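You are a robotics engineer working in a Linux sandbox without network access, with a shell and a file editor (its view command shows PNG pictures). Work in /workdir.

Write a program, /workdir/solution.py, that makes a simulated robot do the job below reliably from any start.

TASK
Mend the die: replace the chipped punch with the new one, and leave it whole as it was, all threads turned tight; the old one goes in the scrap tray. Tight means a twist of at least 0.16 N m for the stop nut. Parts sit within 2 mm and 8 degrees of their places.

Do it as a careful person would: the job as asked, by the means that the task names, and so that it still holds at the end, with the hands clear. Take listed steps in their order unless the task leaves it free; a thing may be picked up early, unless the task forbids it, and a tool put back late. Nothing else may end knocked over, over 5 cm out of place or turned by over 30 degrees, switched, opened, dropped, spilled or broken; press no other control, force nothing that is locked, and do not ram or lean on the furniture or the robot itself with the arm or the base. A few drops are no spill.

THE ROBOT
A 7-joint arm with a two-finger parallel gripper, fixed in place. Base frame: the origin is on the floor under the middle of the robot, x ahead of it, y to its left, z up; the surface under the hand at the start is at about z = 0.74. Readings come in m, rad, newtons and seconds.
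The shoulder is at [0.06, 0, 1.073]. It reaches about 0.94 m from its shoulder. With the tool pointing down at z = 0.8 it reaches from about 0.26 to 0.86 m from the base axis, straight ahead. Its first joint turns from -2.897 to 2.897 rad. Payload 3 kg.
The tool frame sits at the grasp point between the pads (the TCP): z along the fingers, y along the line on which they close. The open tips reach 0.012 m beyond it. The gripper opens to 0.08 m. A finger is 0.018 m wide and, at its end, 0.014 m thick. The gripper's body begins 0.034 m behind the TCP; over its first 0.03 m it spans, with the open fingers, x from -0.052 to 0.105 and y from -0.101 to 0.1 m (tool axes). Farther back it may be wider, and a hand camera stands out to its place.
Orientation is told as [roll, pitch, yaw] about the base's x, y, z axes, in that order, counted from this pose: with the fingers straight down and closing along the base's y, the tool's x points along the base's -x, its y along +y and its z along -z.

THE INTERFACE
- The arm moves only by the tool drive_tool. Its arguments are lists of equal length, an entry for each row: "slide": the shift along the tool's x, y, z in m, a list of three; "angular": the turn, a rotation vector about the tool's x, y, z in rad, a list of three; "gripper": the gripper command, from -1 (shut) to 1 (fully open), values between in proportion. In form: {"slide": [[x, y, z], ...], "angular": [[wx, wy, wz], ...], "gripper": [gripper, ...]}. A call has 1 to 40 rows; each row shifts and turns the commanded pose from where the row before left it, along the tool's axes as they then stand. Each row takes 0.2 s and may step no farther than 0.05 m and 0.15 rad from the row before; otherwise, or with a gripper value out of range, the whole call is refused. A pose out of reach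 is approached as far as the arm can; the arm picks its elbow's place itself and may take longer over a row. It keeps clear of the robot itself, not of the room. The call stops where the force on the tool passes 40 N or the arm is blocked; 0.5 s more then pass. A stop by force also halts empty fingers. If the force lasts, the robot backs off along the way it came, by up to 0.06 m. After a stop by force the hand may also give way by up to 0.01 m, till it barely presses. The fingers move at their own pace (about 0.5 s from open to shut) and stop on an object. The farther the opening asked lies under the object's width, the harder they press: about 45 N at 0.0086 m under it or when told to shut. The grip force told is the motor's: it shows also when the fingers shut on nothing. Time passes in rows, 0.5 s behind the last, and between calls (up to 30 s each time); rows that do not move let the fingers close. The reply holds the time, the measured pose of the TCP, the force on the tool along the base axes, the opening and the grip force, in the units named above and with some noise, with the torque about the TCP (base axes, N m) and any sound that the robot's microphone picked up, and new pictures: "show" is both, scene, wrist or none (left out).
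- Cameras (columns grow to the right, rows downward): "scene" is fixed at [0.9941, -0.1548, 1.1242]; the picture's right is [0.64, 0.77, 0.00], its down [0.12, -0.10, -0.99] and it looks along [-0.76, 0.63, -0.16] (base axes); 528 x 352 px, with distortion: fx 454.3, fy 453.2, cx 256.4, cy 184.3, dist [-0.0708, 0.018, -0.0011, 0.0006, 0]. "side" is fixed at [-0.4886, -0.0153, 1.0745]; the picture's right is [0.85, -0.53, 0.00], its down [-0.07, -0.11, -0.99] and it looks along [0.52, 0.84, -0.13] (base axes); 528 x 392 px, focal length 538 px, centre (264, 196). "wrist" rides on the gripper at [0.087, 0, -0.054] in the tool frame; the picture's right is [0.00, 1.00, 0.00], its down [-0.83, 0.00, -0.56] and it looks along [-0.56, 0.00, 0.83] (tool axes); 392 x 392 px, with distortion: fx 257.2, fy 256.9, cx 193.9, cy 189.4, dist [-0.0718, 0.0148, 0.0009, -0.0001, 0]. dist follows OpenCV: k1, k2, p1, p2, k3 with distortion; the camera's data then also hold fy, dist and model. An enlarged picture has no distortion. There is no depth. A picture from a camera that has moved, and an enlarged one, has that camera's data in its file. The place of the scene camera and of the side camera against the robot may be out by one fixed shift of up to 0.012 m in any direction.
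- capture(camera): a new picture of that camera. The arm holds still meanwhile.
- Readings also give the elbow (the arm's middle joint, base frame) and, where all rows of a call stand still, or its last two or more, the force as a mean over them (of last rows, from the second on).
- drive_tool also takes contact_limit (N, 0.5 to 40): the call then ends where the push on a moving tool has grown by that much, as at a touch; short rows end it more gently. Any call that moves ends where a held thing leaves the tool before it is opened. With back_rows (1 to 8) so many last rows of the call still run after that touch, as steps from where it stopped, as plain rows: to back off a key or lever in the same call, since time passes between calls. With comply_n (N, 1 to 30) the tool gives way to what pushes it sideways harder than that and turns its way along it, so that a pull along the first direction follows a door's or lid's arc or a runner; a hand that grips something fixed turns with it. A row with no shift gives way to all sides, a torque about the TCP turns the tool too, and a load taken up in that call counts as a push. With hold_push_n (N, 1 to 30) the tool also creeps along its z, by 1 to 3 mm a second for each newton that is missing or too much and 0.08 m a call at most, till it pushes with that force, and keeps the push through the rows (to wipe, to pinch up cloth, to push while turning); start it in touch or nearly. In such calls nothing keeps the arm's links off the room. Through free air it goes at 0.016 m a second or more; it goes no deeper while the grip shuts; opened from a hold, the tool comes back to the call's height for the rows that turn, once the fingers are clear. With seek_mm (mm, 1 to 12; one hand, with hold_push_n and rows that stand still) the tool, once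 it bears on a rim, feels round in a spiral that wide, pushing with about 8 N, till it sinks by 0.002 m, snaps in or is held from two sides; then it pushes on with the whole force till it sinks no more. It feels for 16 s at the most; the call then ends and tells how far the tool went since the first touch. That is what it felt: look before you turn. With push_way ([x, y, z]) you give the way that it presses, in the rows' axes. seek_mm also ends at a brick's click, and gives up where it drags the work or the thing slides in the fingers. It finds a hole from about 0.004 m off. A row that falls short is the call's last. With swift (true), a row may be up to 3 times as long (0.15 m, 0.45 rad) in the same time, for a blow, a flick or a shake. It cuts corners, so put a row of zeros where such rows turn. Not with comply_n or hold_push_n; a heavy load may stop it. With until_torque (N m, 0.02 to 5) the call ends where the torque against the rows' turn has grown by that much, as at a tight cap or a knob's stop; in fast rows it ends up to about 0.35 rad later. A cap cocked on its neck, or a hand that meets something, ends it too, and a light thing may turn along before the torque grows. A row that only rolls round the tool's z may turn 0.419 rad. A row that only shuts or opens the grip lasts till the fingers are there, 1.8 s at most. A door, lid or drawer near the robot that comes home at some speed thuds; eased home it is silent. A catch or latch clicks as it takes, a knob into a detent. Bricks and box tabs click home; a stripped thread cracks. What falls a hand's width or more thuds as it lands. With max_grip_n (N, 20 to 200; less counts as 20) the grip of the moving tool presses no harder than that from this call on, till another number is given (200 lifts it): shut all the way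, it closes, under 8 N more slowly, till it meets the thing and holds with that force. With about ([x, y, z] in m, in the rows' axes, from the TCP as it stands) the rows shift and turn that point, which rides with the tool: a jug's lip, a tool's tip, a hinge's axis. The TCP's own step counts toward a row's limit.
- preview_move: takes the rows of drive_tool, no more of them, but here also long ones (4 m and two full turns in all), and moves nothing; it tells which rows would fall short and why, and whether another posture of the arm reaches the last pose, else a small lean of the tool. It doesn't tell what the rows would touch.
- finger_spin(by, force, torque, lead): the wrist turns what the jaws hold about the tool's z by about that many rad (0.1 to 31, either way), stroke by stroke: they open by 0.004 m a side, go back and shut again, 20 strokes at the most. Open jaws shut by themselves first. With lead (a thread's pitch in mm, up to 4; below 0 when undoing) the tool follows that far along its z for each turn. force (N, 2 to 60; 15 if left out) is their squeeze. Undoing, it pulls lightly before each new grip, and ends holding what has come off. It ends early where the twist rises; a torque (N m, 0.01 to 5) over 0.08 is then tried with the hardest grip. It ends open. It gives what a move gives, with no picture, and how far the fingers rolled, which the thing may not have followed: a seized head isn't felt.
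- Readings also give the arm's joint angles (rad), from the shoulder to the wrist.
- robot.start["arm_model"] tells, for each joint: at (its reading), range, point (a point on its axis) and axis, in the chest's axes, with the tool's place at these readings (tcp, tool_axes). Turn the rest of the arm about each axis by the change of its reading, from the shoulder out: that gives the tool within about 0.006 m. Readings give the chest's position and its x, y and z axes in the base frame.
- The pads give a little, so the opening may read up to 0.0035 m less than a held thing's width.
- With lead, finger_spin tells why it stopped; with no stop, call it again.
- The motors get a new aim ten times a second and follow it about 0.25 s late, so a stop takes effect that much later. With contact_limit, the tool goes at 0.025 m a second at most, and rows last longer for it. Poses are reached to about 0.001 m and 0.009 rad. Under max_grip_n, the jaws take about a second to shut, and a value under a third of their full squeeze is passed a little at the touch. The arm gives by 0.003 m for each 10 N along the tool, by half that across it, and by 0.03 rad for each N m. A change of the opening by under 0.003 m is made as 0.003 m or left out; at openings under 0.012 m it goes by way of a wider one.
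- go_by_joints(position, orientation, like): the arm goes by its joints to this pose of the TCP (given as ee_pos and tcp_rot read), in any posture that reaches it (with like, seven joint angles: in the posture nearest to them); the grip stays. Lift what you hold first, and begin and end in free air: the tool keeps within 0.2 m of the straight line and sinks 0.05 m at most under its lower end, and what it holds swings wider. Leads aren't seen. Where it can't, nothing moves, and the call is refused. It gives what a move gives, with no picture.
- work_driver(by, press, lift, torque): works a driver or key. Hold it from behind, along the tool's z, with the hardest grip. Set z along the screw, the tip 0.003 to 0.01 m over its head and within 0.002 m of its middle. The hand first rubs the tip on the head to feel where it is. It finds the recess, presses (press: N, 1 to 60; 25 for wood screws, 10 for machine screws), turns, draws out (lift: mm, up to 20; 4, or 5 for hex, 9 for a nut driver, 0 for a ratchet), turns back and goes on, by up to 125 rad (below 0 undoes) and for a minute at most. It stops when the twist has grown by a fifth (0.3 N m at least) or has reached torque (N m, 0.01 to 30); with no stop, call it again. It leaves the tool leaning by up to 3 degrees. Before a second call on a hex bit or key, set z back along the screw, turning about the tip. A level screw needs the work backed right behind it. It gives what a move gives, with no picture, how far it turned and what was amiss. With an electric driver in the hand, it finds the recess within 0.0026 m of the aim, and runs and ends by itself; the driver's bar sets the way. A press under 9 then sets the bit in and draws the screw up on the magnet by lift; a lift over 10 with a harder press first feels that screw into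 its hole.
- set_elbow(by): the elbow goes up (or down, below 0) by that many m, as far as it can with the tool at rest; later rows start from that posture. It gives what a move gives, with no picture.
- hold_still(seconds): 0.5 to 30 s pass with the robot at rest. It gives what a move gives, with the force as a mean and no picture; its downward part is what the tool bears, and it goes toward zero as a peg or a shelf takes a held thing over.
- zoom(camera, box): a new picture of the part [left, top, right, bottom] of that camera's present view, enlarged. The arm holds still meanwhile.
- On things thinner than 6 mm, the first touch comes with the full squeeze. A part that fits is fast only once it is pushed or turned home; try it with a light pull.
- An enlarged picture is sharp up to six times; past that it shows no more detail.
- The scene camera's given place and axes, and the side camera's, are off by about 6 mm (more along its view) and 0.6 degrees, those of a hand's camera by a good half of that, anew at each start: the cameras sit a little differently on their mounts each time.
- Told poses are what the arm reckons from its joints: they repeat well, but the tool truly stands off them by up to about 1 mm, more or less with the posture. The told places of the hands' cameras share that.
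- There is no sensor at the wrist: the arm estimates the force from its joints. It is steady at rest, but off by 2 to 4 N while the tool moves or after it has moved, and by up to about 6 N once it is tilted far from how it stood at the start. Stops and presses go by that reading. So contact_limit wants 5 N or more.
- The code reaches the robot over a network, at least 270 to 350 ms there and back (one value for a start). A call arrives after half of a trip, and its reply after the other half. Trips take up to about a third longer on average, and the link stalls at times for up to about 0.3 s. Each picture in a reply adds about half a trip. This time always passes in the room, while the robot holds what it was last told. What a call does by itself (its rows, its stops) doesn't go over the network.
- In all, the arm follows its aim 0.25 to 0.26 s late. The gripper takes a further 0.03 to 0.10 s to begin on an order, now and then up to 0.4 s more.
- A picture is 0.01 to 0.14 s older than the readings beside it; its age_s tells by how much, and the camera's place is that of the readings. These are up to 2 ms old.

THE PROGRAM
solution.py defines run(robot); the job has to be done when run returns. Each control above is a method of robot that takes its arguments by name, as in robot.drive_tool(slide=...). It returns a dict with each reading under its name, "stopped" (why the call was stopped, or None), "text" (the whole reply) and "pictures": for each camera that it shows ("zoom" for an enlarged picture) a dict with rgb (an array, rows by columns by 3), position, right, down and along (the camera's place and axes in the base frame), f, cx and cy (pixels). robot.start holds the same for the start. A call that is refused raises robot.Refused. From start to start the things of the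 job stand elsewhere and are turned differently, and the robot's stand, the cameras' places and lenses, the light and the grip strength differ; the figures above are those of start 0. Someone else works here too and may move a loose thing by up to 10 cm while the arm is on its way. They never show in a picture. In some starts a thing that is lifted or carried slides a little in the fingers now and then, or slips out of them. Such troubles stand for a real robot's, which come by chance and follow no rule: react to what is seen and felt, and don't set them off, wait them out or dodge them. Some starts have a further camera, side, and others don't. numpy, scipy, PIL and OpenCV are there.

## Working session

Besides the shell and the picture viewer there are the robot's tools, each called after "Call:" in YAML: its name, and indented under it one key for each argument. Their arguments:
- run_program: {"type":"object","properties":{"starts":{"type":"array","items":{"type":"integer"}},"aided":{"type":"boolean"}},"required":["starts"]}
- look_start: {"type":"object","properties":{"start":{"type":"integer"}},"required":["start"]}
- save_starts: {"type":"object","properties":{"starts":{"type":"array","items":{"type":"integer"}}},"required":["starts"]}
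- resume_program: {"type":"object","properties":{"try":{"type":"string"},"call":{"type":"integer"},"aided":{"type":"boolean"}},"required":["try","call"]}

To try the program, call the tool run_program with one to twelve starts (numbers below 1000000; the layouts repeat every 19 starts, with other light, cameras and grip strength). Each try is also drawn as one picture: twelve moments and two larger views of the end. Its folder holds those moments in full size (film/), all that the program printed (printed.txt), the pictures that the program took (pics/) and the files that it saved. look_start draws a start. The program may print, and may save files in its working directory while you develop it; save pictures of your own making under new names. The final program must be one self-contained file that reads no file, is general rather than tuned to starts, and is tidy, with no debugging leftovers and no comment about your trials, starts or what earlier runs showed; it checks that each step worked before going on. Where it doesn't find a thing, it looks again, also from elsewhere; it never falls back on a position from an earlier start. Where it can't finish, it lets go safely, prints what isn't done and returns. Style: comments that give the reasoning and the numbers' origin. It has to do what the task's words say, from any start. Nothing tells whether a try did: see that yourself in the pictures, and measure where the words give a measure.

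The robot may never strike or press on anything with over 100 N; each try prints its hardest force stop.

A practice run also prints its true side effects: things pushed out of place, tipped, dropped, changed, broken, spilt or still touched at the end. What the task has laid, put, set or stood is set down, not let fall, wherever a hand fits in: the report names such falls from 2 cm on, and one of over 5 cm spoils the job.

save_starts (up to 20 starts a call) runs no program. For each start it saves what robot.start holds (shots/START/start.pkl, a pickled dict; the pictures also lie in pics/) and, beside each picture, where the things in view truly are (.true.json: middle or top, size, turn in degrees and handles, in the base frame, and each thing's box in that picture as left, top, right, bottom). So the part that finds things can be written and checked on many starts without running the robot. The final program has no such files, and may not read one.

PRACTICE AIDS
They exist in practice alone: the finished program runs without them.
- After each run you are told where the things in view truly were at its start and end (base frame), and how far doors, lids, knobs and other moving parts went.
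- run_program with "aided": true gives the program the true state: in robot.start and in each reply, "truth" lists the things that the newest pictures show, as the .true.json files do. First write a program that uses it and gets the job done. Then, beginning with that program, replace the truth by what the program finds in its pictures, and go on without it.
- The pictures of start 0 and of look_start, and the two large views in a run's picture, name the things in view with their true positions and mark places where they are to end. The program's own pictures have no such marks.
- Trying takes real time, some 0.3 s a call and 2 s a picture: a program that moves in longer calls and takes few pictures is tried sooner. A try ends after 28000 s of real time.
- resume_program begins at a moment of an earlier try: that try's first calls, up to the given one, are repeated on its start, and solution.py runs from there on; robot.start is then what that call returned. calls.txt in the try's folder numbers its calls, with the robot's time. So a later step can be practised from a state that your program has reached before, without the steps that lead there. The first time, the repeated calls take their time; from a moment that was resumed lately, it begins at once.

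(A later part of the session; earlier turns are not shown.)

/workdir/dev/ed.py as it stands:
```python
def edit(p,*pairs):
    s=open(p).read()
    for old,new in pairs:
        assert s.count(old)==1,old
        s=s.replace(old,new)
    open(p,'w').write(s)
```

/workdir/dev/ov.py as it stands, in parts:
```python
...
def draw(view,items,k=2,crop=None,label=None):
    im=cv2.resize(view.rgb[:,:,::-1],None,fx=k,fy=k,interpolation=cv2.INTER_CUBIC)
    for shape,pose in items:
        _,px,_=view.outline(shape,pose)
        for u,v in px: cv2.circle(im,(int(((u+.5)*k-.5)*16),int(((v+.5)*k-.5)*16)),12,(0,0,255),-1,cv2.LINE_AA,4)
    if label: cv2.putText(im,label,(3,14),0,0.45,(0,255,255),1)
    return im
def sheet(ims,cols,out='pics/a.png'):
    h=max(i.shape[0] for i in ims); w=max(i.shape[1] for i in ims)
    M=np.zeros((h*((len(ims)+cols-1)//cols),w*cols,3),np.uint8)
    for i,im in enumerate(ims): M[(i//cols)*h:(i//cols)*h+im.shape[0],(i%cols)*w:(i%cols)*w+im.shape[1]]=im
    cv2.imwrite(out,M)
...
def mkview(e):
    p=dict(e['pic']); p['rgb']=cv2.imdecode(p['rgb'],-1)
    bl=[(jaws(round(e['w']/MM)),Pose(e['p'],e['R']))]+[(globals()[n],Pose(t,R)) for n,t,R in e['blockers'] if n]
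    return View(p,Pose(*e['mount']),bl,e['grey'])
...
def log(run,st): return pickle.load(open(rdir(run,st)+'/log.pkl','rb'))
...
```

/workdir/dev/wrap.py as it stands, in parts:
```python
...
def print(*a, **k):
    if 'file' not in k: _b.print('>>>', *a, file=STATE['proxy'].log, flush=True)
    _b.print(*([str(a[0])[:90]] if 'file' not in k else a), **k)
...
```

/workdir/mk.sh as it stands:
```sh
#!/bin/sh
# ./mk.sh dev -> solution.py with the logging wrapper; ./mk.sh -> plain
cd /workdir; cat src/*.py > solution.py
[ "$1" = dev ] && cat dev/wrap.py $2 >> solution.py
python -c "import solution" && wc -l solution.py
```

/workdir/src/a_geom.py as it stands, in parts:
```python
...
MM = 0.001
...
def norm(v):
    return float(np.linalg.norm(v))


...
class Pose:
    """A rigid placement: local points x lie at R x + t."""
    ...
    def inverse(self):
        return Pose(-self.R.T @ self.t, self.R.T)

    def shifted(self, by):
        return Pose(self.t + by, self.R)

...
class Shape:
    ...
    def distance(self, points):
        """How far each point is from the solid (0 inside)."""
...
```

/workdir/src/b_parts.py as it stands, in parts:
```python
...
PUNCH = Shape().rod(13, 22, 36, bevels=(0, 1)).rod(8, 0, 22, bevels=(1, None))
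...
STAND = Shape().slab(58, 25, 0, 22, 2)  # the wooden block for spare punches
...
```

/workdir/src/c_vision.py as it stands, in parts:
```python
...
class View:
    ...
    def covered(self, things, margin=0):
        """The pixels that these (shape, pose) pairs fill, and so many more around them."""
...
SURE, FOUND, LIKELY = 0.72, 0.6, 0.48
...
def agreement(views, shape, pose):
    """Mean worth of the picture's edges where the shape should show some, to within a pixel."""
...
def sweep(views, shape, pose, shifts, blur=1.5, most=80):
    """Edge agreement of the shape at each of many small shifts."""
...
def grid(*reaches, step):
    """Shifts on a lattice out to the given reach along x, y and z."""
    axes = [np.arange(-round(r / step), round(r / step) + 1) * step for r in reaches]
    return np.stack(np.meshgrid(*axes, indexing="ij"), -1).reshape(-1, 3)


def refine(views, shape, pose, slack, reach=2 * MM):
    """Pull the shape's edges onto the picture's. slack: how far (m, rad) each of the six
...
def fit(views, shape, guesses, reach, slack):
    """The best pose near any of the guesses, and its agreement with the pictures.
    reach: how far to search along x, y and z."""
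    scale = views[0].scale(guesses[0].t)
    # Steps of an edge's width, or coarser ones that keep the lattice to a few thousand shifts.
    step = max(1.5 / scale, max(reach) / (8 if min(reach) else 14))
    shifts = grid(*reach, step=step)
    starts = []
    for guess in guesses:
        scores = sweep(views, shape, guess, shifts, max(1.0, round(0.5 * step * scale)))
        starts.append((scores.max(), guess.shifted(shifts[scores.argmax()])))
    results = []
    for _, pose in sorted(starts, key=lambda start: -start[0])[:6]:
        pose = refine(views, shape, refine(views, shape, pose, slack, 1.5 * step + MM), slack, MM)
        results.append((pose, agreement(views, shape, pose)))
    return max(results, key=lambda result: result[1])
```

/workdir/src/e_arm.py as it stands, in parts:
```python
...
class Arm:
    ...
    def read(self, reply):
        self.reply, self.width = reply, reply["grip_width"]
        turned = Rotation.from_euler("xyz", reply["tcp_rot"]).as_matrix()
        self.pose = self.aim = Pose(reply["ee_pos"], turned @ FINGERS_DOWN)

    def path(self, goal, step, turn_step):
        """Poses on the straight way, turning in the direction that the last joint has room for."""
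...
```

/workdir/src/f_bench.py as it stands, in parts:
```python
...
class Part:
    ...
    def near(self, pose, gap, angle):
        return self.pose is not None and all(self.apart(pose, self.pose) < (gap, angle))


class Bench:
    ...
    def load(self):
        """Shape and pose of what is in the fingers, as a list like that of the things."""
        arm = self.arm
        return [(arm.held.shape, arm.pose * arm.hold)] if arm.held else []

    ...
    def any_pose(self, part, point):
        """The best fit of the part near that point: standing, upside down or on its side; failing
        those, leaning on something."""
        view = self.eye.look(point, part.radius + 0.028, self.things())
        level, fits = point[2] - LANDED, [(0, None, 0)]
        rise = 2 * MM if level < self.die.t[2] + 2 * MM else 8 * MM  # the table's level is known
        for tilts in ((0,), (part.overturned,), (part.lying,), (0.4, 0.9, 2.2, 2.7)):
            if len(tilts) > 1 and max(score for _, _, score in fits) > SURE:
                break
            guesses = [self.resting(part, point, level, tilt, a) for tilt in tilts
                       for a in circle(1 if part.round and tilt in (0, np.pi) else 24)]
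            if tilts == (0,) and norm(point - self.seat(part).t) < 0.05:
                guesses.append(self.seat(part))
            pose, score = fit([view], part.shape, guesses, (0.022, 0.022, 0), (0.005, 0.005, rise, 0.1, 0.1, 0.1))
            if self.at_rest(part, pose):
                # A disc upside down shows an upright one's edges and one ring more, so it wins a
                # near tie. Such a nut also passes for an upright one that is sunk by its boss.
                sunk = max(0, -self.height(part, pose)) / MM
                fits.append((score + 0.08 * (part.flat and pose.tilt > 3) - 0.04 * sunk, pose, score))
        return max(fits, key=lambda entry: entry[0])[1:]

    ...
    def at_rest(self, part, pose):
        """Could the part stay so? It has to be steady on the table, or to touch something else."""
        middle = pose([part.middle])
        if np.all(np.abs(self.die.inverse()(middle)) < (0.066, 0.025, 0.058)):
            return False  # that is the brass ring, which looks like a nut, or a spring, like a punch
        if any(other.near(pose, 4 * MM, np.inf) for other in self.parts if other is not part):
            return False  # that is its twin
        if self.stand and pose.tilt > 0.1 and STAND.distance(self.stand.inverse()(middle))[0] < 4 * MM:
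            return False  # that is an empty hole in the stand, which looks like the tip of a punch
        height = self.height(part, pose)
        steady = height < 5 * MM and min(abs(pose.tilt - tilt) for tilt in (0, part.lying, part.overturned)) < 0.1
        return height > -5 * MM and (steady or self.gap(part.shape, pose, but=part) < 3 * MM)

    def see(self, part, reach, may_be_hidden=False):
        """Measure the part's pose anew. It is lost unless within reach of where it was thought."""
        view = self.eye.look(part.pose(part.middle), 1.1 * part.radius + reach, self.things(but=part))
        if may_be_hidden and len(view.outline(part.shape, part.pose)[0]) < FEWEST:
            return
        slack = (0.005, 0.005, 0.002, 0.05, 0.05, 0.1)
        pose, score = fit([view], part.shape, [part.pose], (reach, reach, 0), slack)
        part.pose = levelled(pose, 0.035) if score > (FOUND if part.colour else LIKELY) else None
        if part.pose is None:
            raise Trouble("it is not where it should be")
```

View /workdir/pics/a.png

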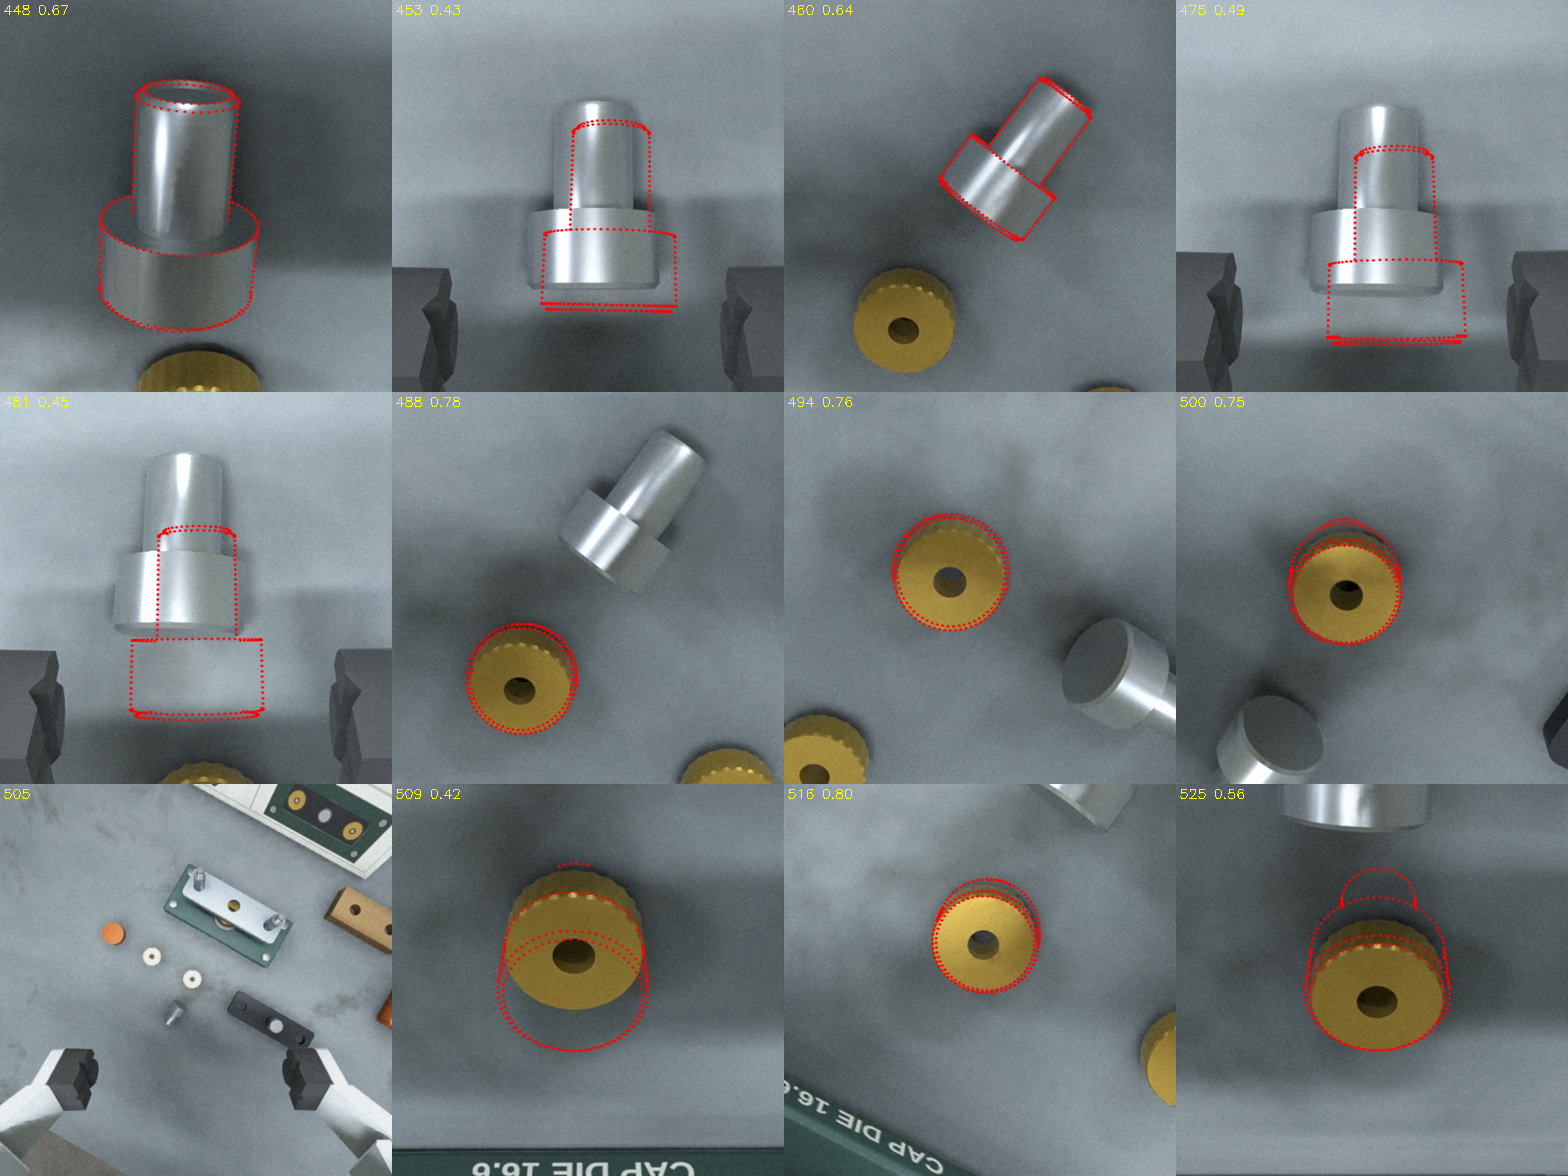

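```bash
cd /workdir && python - <<'E'
exec(open('dev/ov.py').read())
L=log('038',18)
true=[Pose(f[1],f[2]) for e in L if e['n']==448 for f in e['fits']][0]
slack = (0.005, 0.005, 0.002, 0.05, 0.05, 0.1)
for e in L:
    if e['n'] in (453,475,481):
        v=mkview(e)
        f=e['fits'][0]; g=Pose(f[4],f[5])
        p,s=fit([v],PUNCH,[true],(0,0,0.0001),slack)
        print(e['n'],'logged',round(f[3],2),'true',round(agreement([v],PUNCH,true),2),'refined',round(s,2),(p.t-true.t)*1000)
        scale=v.scale(g.t); step=max(1.5/scale,0.015/14); sh=grid(0.015,0.015,0,step=step)
        sc=sweep([v],PUNCH,g,sh,max(1.0,round(0.5*step*scale)))
        o=np.argsort(-sc); out=[]
        for i in o:
            if all(norm(sh[i]-sh[k])>0.003 for k in out): out.append(i)
            if len(out)==6: break
        for i in out:
            q=refine([v],PUNCH,refine([v],PUNCH,g.shifted(sh[i]),slack,1.5*step+MM),slack,MM)
            print('   ',np.round((g.t+sh[i]-true.t)*1000,1),round(sc[i],3),'->',np.round((q.t-true.t)*1000,1),round(agreement([v],PUNCH,q),2))
E
ls runs | sed 's/_start.*//' | uniq -c | tail -20; for r in 030 031 032 033 034 035 036 037 038; do echo $r $(ls runs/${r}_*/log.pkl 2>/dev/null| wc -l); done; nproc
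```

```text
453 logged 0.43 true 0.61 refined 0.63 [-0.1139  0.4126  0.584 ]
    [4.3 3.2 0. ] 0.558 -> [ 4.5  3.8 -0.3] 0.43
    [ 4.3 -1.1  0. ] 0.544 -> [4.3 0.1 0.8] 0.46
    [5.4 6.4 0. ] 0.505 -> [5.7 6.7 0.4] 0.44
    [ 5.4 -6.4  0. ] 0.498 -> [ 5.3 -6.5 -0.2] 0.4
    [ 0.  -1.1  0. ] 0.494 -> [-0.2 -0.7  0.7] 0.61
    [6.4 1.1 0. ] 0.493 -> [5.9 0.  0.5] 0.48
475 logged 0.49 true 0.55 refined 0.61 [0.2822 0.3265 0.0931]
    [9.  2.8 0.5] 0.586 -> [8.9 2.9 1.6] 0.49
    [ 9.  -6.8  0.5] 0.559 -> [ 8.7 -7.4  0.5] 0.42
    [ 9.  -1.5  0.5] 0.552 -> [ 8.6 -0.3  1.3] 0.47
    [9.  8.2 0.5] 0.533 -> [9.2 7.8 0.6] 0.4
    [ 0.5 -1.5  0.5] 0.525 -> [ 0.2 -0.6  2.2] 0.52
    [  9.  -13.3   0.5] 0.52 -> [  8.4 -13.    0.8] 0.38
481 logged 0.45 true 0.47 refined 0.58 [0.4289 0.3823 0.013 ]
    [15.3  2.9  1.6] 0.605 -> [15.5  2.2  1.3] 0.45
    [15.3 -0.3  1.6] 0.571 -> [15.5 -0.8  2.3] 0.46
    [16.4 10.4  1.6] 0.567 -> [16.5  9.2  2.1] 0.48
    [15.3 -5.7  1.6] 0.565 -> [15.4 -6.3  2.7] 0.47
    [16.4  7.2  1.6] 0.557 -> [16.6  8.3  0.9] 0.47
    [15.3 -8.9  1.6] 0.532 -> [15.6 -7.9  2.4] 0.48
     12 019
      8 020
      8 021
      4 022
      1 023
      4 024
     12 025
     12 026
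      8 027
      6 028
      6 029
      6 030
     12 031
      6 032
     12 033
      4 034
     10 035
      6 036
      6 037
      4 038
030 6
031 0
032 6
033 0
034 4
035 10
036 6
037 6
038 4
2
```

```bash
cd /workdir && cp -r src dev/src_038 && python - <<'E'
import sys; sys.path.insert(0,'dev')
from ed import edit
edit('src/c_vision.py',
('''    starts = []
    for guess in guesses:
''','''    # Highlights on steel can outdo its outline in the sweep, so a lone guess is refined as it is, too.
    starts = [(0, guesses[0])] if len(guesses) == 1 else []
    for guess in guesses:
'''))
edit('src/f_bench.py',
('''            if self.at_rest(part, pose):
''','''            if self.at_rest(part, pose) and not self.mimicked(part, pose, view):
'''),
('''        """Could the part stay so? It has to be steady on the table, or to touch something else."""
        middle = pose([part.middle])
        if np.all(np.abs(self.die.inverse()(middle)) < (0.066, 0.025, 0.058)):
            return False  # that is the brass ring, which looks like a nut, or a spring, like a punch
        if any(other.near(pose, 4 * MM, np.inf) for other in self.parts if other is not part):
            return False  # that is its twin
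        if self.stand and pose.tilt > 0.1 and STAND.distance(self.stand.inverse()(middle))[0] < 4 * MM:
            return False  # that is an empty hole in the stand, which looks like the tip of a punch
        height''','''        """Could the part stay so? It has to be steady on the table, or to touch something else."""
        height'''),
('''    def see(self, part, reach, may_be_hidden=False):
''','''    def mimicked(self, part, pose, view):
        """Is it something else that looks like the part in this pose?"""
        middle = pose([part.middle])
        others = [other for other in self.parts if other is not part and other.pose]
        if np.all(np.abs(self.die.inverse()(middle)) < (0.066, 0.025, 0.058)):
            return True  # the brass ring looks like a nut, and a spring like a punch
        if any(other.near(pose, 4 * MM, np.inf) for other in others):
            return True  # its twin
        if self.stand and pose.tilt > 0.1 and STAND.distance(self.stand.inverse()(middle))[0] < 4 * MM:
            return True  # an empty hole in the stand looks like the tip of a punch
        # From above, the head of a standing punch would just cover a disc on the table.
        discs = view.covered([(other.shape, other.pose) for other in others if other.flat and other.round])
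        outline = view.covered([(part.shape, pose)])
        return not part.flat and (discs & outline).sum() > 0.7 * outline.sum()

    def see(self, part, reach, may_be_hidden=False):
'''))
E
cat > dev/t37.py <<'E'
exec(open('dev/ov.py').read())
ims=[];n=0;hist=[]
for d in sorted(glob.glob('runs/03[0-8]_start*/log.pkl')):
    for e in pickle.load(open(d,'rb')):
        if e['tag']!='any_pose': continue
        fs=[f for f in e['fits'] if f[0]=='PUNCH' and f[3]>LIKELY]
        if not fs: continue
        v=mkview(e)
        discs=v.covered([(globals()[k],Pose(t,R)) for k,t,R in e['blockers'] if k in('NUT','PAD')])
        for f in fs:
            o=v.covered([(PUNCH,Pose(f[1],f[2]))]); s=(discs&o).sum()/max(o.sum(),1); hist.append(s)
            if s>0.3: ims.append(cv2.resize(draw(v,[(PUNCH,Pose(f[1],f[2]))],k=1,label='%s %d s%.2f o%.2f'%(d[5:17],e['n'],f[3],s)),(260,260)))
print(len(hist),np.histogram(hist,[0,.01,.1,.3,.5,.6,.7,.8,1.01])[0],len(ims))
sheet(ims[:36],6)
E
python dev/t37.py
```

```text
584 [566   0   0   0   0   0   3  15] 18
```

View /workdir/pics/a.png

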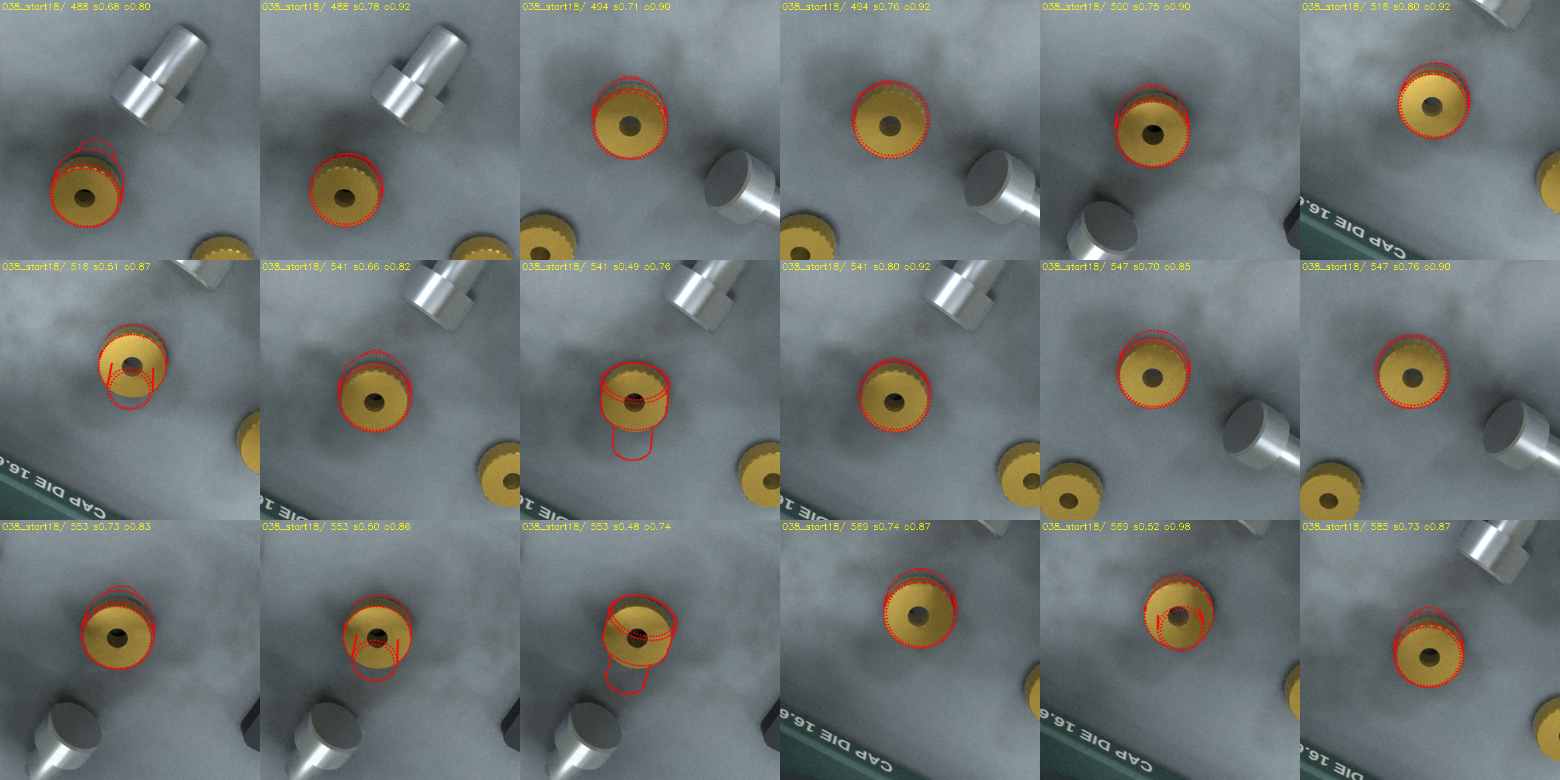

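```bash
cd /workdir && sed -i 's/> 0.7 \* outline.sum()/> 0.6 * outline.sum()/' src/f_bench.py && cat > dev/t38.py <<'E'
exec(open('dev/ov.py').read())
ims=[];cnt={}
S={'see':(0.005, 0.005, 0.002, 0.05, 0.05, 0.1),'see_hold':(MM, MM, 3 * MM, 0.05, 0.05, 0.05),'onto_nut':(0.3 * MM, 0.3 * MM, 3 * MM, 0, 0, 0),'sight_die':(2 * MM, 2 * MM, MM, 0.003, 0.003, 0.01)}
Rr={'see':0.015/14,'see_hold':0.008/14,'onto_nut':0.008/14,'sight_die':0.003/14}
for d in sorted(glob.glob('runs/03[02478]_start*/log.pkl')):
    for e in pickle.load(open(d,'rb')):
        if e['tag'] not in S or not e['fits']: continue
        f=e['fits'][0]; v=mkview(e); sh=globals()[f[0]]; g=Pose(f[4],f[5]); old=Pose(f[1],f[2]); sl=S[e['tag']]
        step=max(1.5/v.scale(g.t),Rr[e['tag']])
        q=refine([v],sh,refine([v],sh,g,sl,1.5*step+MM),sl,MM); s=agreement([v],sh,q); so=agreement([v],sh,old)
        c=cnt.setdefault(e['tag'],[0,0,0]); c[0]+=1
        if s>so:
            c[1]+=1
            if norm(q.t-old.t)>0.0007 and s>LIKELY:
                c[2]+=1; print(d,e['n'],e['tag'],f[0],round(so,2),round(s,2),np.round((q.t-old.t)*1000,1),flush=True)
                ims+= [cv2.resize(draw(v,[(sh,p)],k=1,label='%s %d %s %.2f'%(d[5:17],e['n'],w,x)),(260,260)) for p,w,x in((old,'old',so),(q,'new',s))]
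print(cnt)
sheet(ims[:36],6)
E
timeout 570 python dev/t38.py
```

```text
runs/030_start13/log.pkl 141 see_hold PUNCH 0.79 0.85 [ 0.2 -0.1  3.1]
runs/032_start1/log.pkl 179 see_hold PUNCH 0.7 0.87 [ 0.3  2.  -0.9]
runs/032_start10/log.pkl 330 see PUNCH 0.78 0.81 [-1.8  1.6 -5.4]
runs/032_start11/log.pkl 106 see_hold PUNCH 0.72 0.88 [-1.  -0.3 -1.2]
runs/032_start11/log.pkl 256 see PUNCH 0.61 0.67 [ 1.4 -1.9  3. ]
runs/032_start11/log.pkl 259 see_hold PUNCH 0.75 0.87 [-0.1 -2.1 -1.4]
runs/032_start2/log.pkl 175 see_hold PUNCH 0.81 0.91 [-1.7  0.5  0.7]
runs/032_start2/log.pkl 286 see PUNCH 0.92 0.93 [ 1.3 -0.  -0.3]
runs/032_start2/log.pkl 289 see_hold PUNCH 0.75 0.87 [-0.8  0.9 -0.3]
runs/032_start3/log.pkl 61 see PUNCH 0.65 0.65 [0.5 0.3 1.6]
runs/032_start3/log.pkl 137 see_hold PUNCH 0.68 0.71 [-1.1  0.6 -1. ]
runs/032_start3/log.pkl 202 see PUNCH 0.9 0.91 [ 1.2 -1.3 -0.7]
runs/032_start3/log.pkl 213 see_hold PUNCH 0.68 0.76 [-1.   0.9 -1.2]
runs/032_start3/log.pkl 243 see_hold PUNCH 0.74 0.88 [-0.9  0.7 -1. ]
runs/032_start3/log.pkl 264 see_hold PUNCH 0.65 0.65 [ 0.   0.3 -1.3]
runs/032_start8/log.pkl 221 see_hold PUNCH 0.6 0.65 [-1.3 -0.3  1.5]
runs/034_start1/log.pkl 154 see PUNCH 0.9 0.91 [ 1.6 -0.  -0.7]
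runs/034_start15/log.pkl 156 see_hold PUNCH 0.83 0.94 [ 0.1 -0.   3.1]
runs/034_start3/log.pkl 87 see_hold PUNCH 0.63 0.64 [-0.2 -0.4 -0.9]
runs/034_start3/log.pkl 260 see_hold PUNCH 0.67 0.77 [ 0.7  0.7 -3.2]
runs/034_start3/log.pkl 263 see_hold PUNCH 0.71 0.94 [ 0.5 -0.7  0.4]
runs/038_start15/log.pkl 146 see PLATE 0.68 0.81 [-0.9 -1.   0.5]
runs/038_start18/log.pkl 453 see PUNCH 0.43 0.63 [-4.7 -3.4  1.2]
runs/038_start18/log.pkl 475 see PUNCH 0.49 0.56 [-9.5 -2.5 -0.9]
runs/038_start18/log.pkl 531 see PUNCH 0.55 0.64 [ 2.6 -0.9 -3.3]
runs/038_start18/log.pkl 600 see PUNCH 0.53 0.62 [ 2.7  0.3 -3.7]
runs/038_start4/log.pkl 456 see_hold PUNCH 0.5 0.64 [ 0.6 -0.2  3. ]
runs/038_start6/log.pkl 142 see PLATE 0.61 0.8 [-2.1 -2.  -1.1]
{'see': [516, 152, 12], 'see_hold': [625, 125, 16], 'onto_nut': [54, 4, 0], 'sight_die': [14, 3, 0]}
```

View /workdir/pics/a.png

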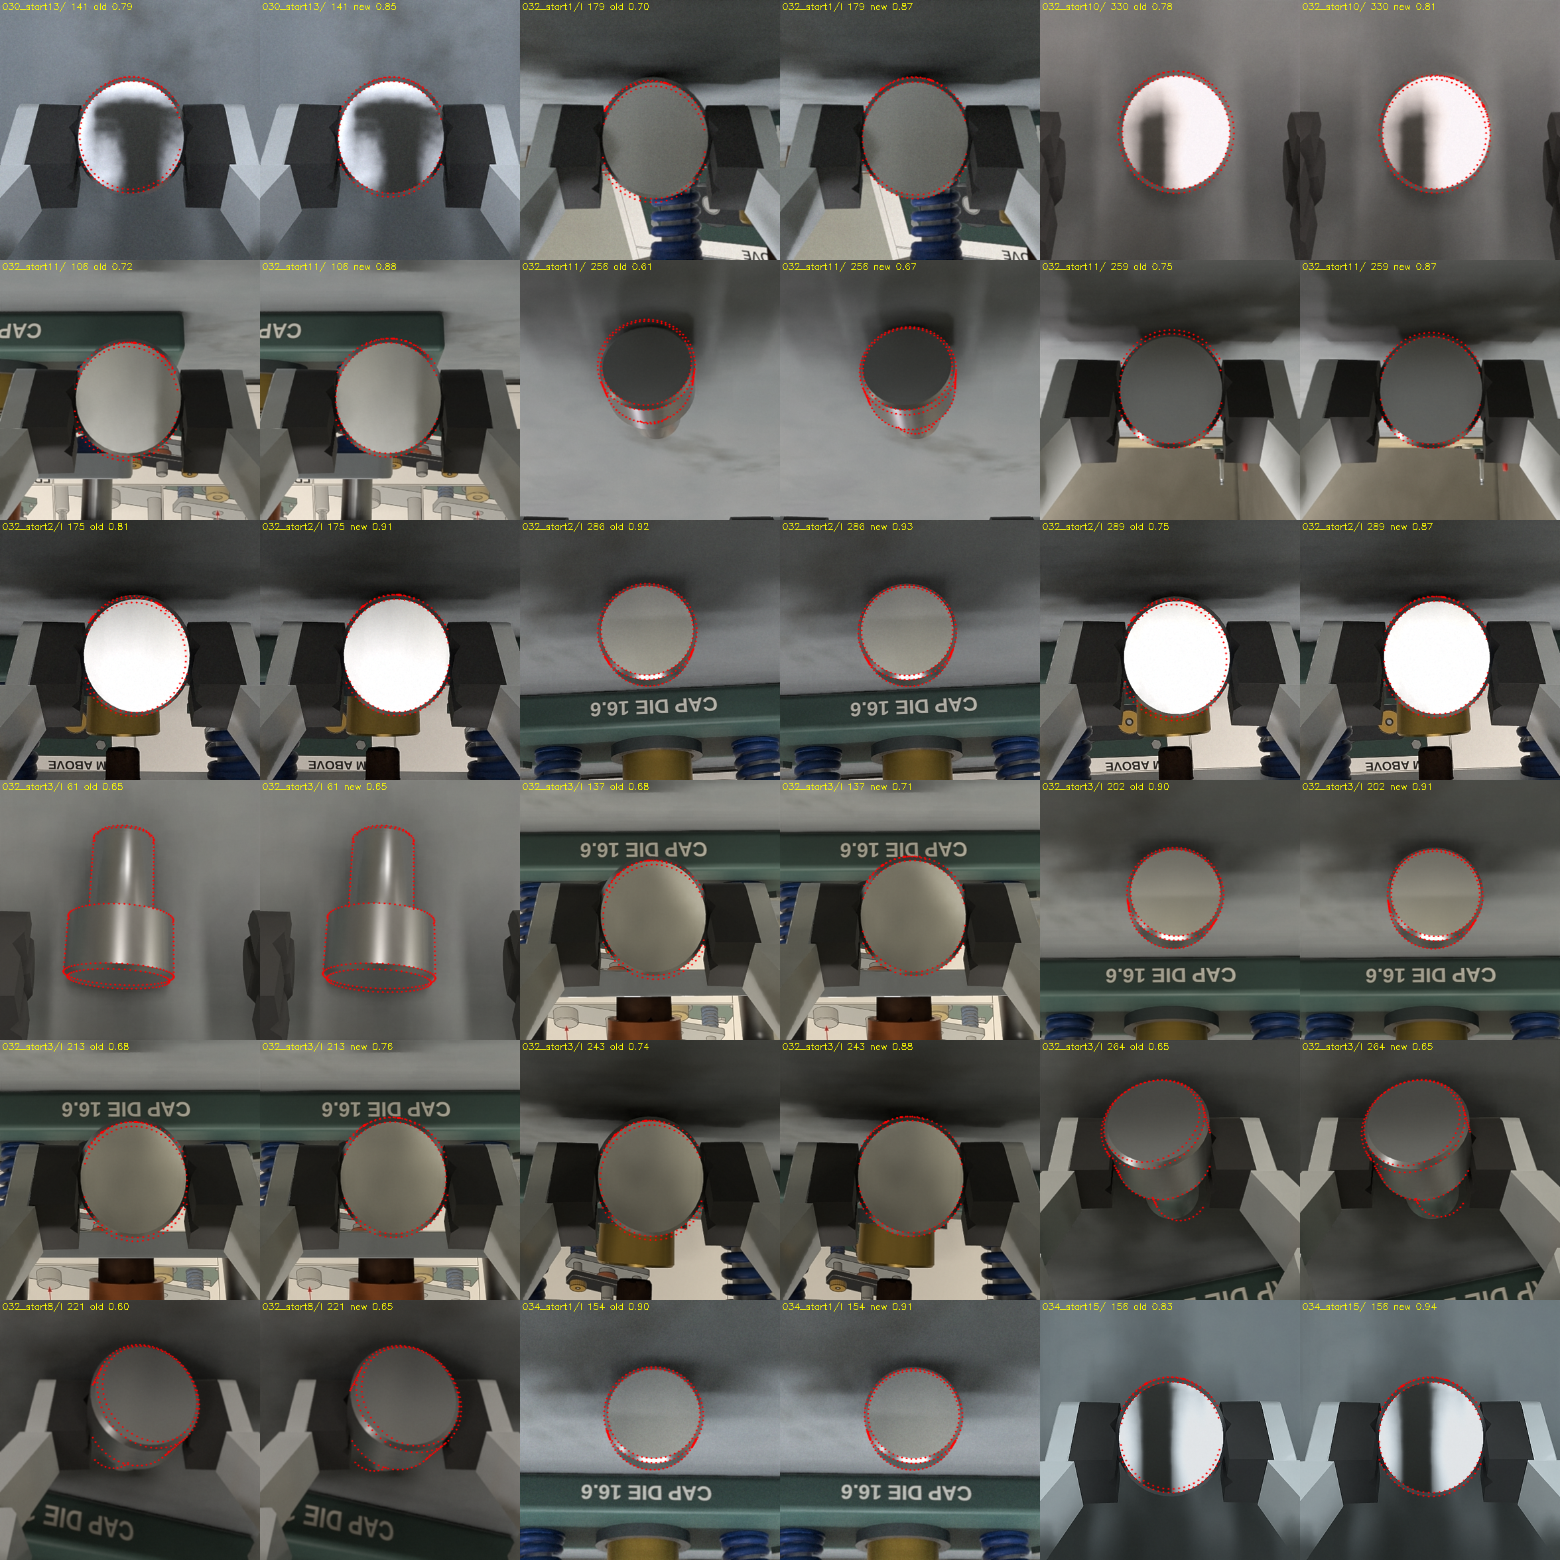

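```bash
cd /workdir && awk 'length>120' src/*.py; ./mk.sh && grep -c "development wrapper\|pickle\|open(" solution.py; cp solution.py dev/solution_039.py; cp -r src dev/src_039
```

```text
1627 solution.py
0
```

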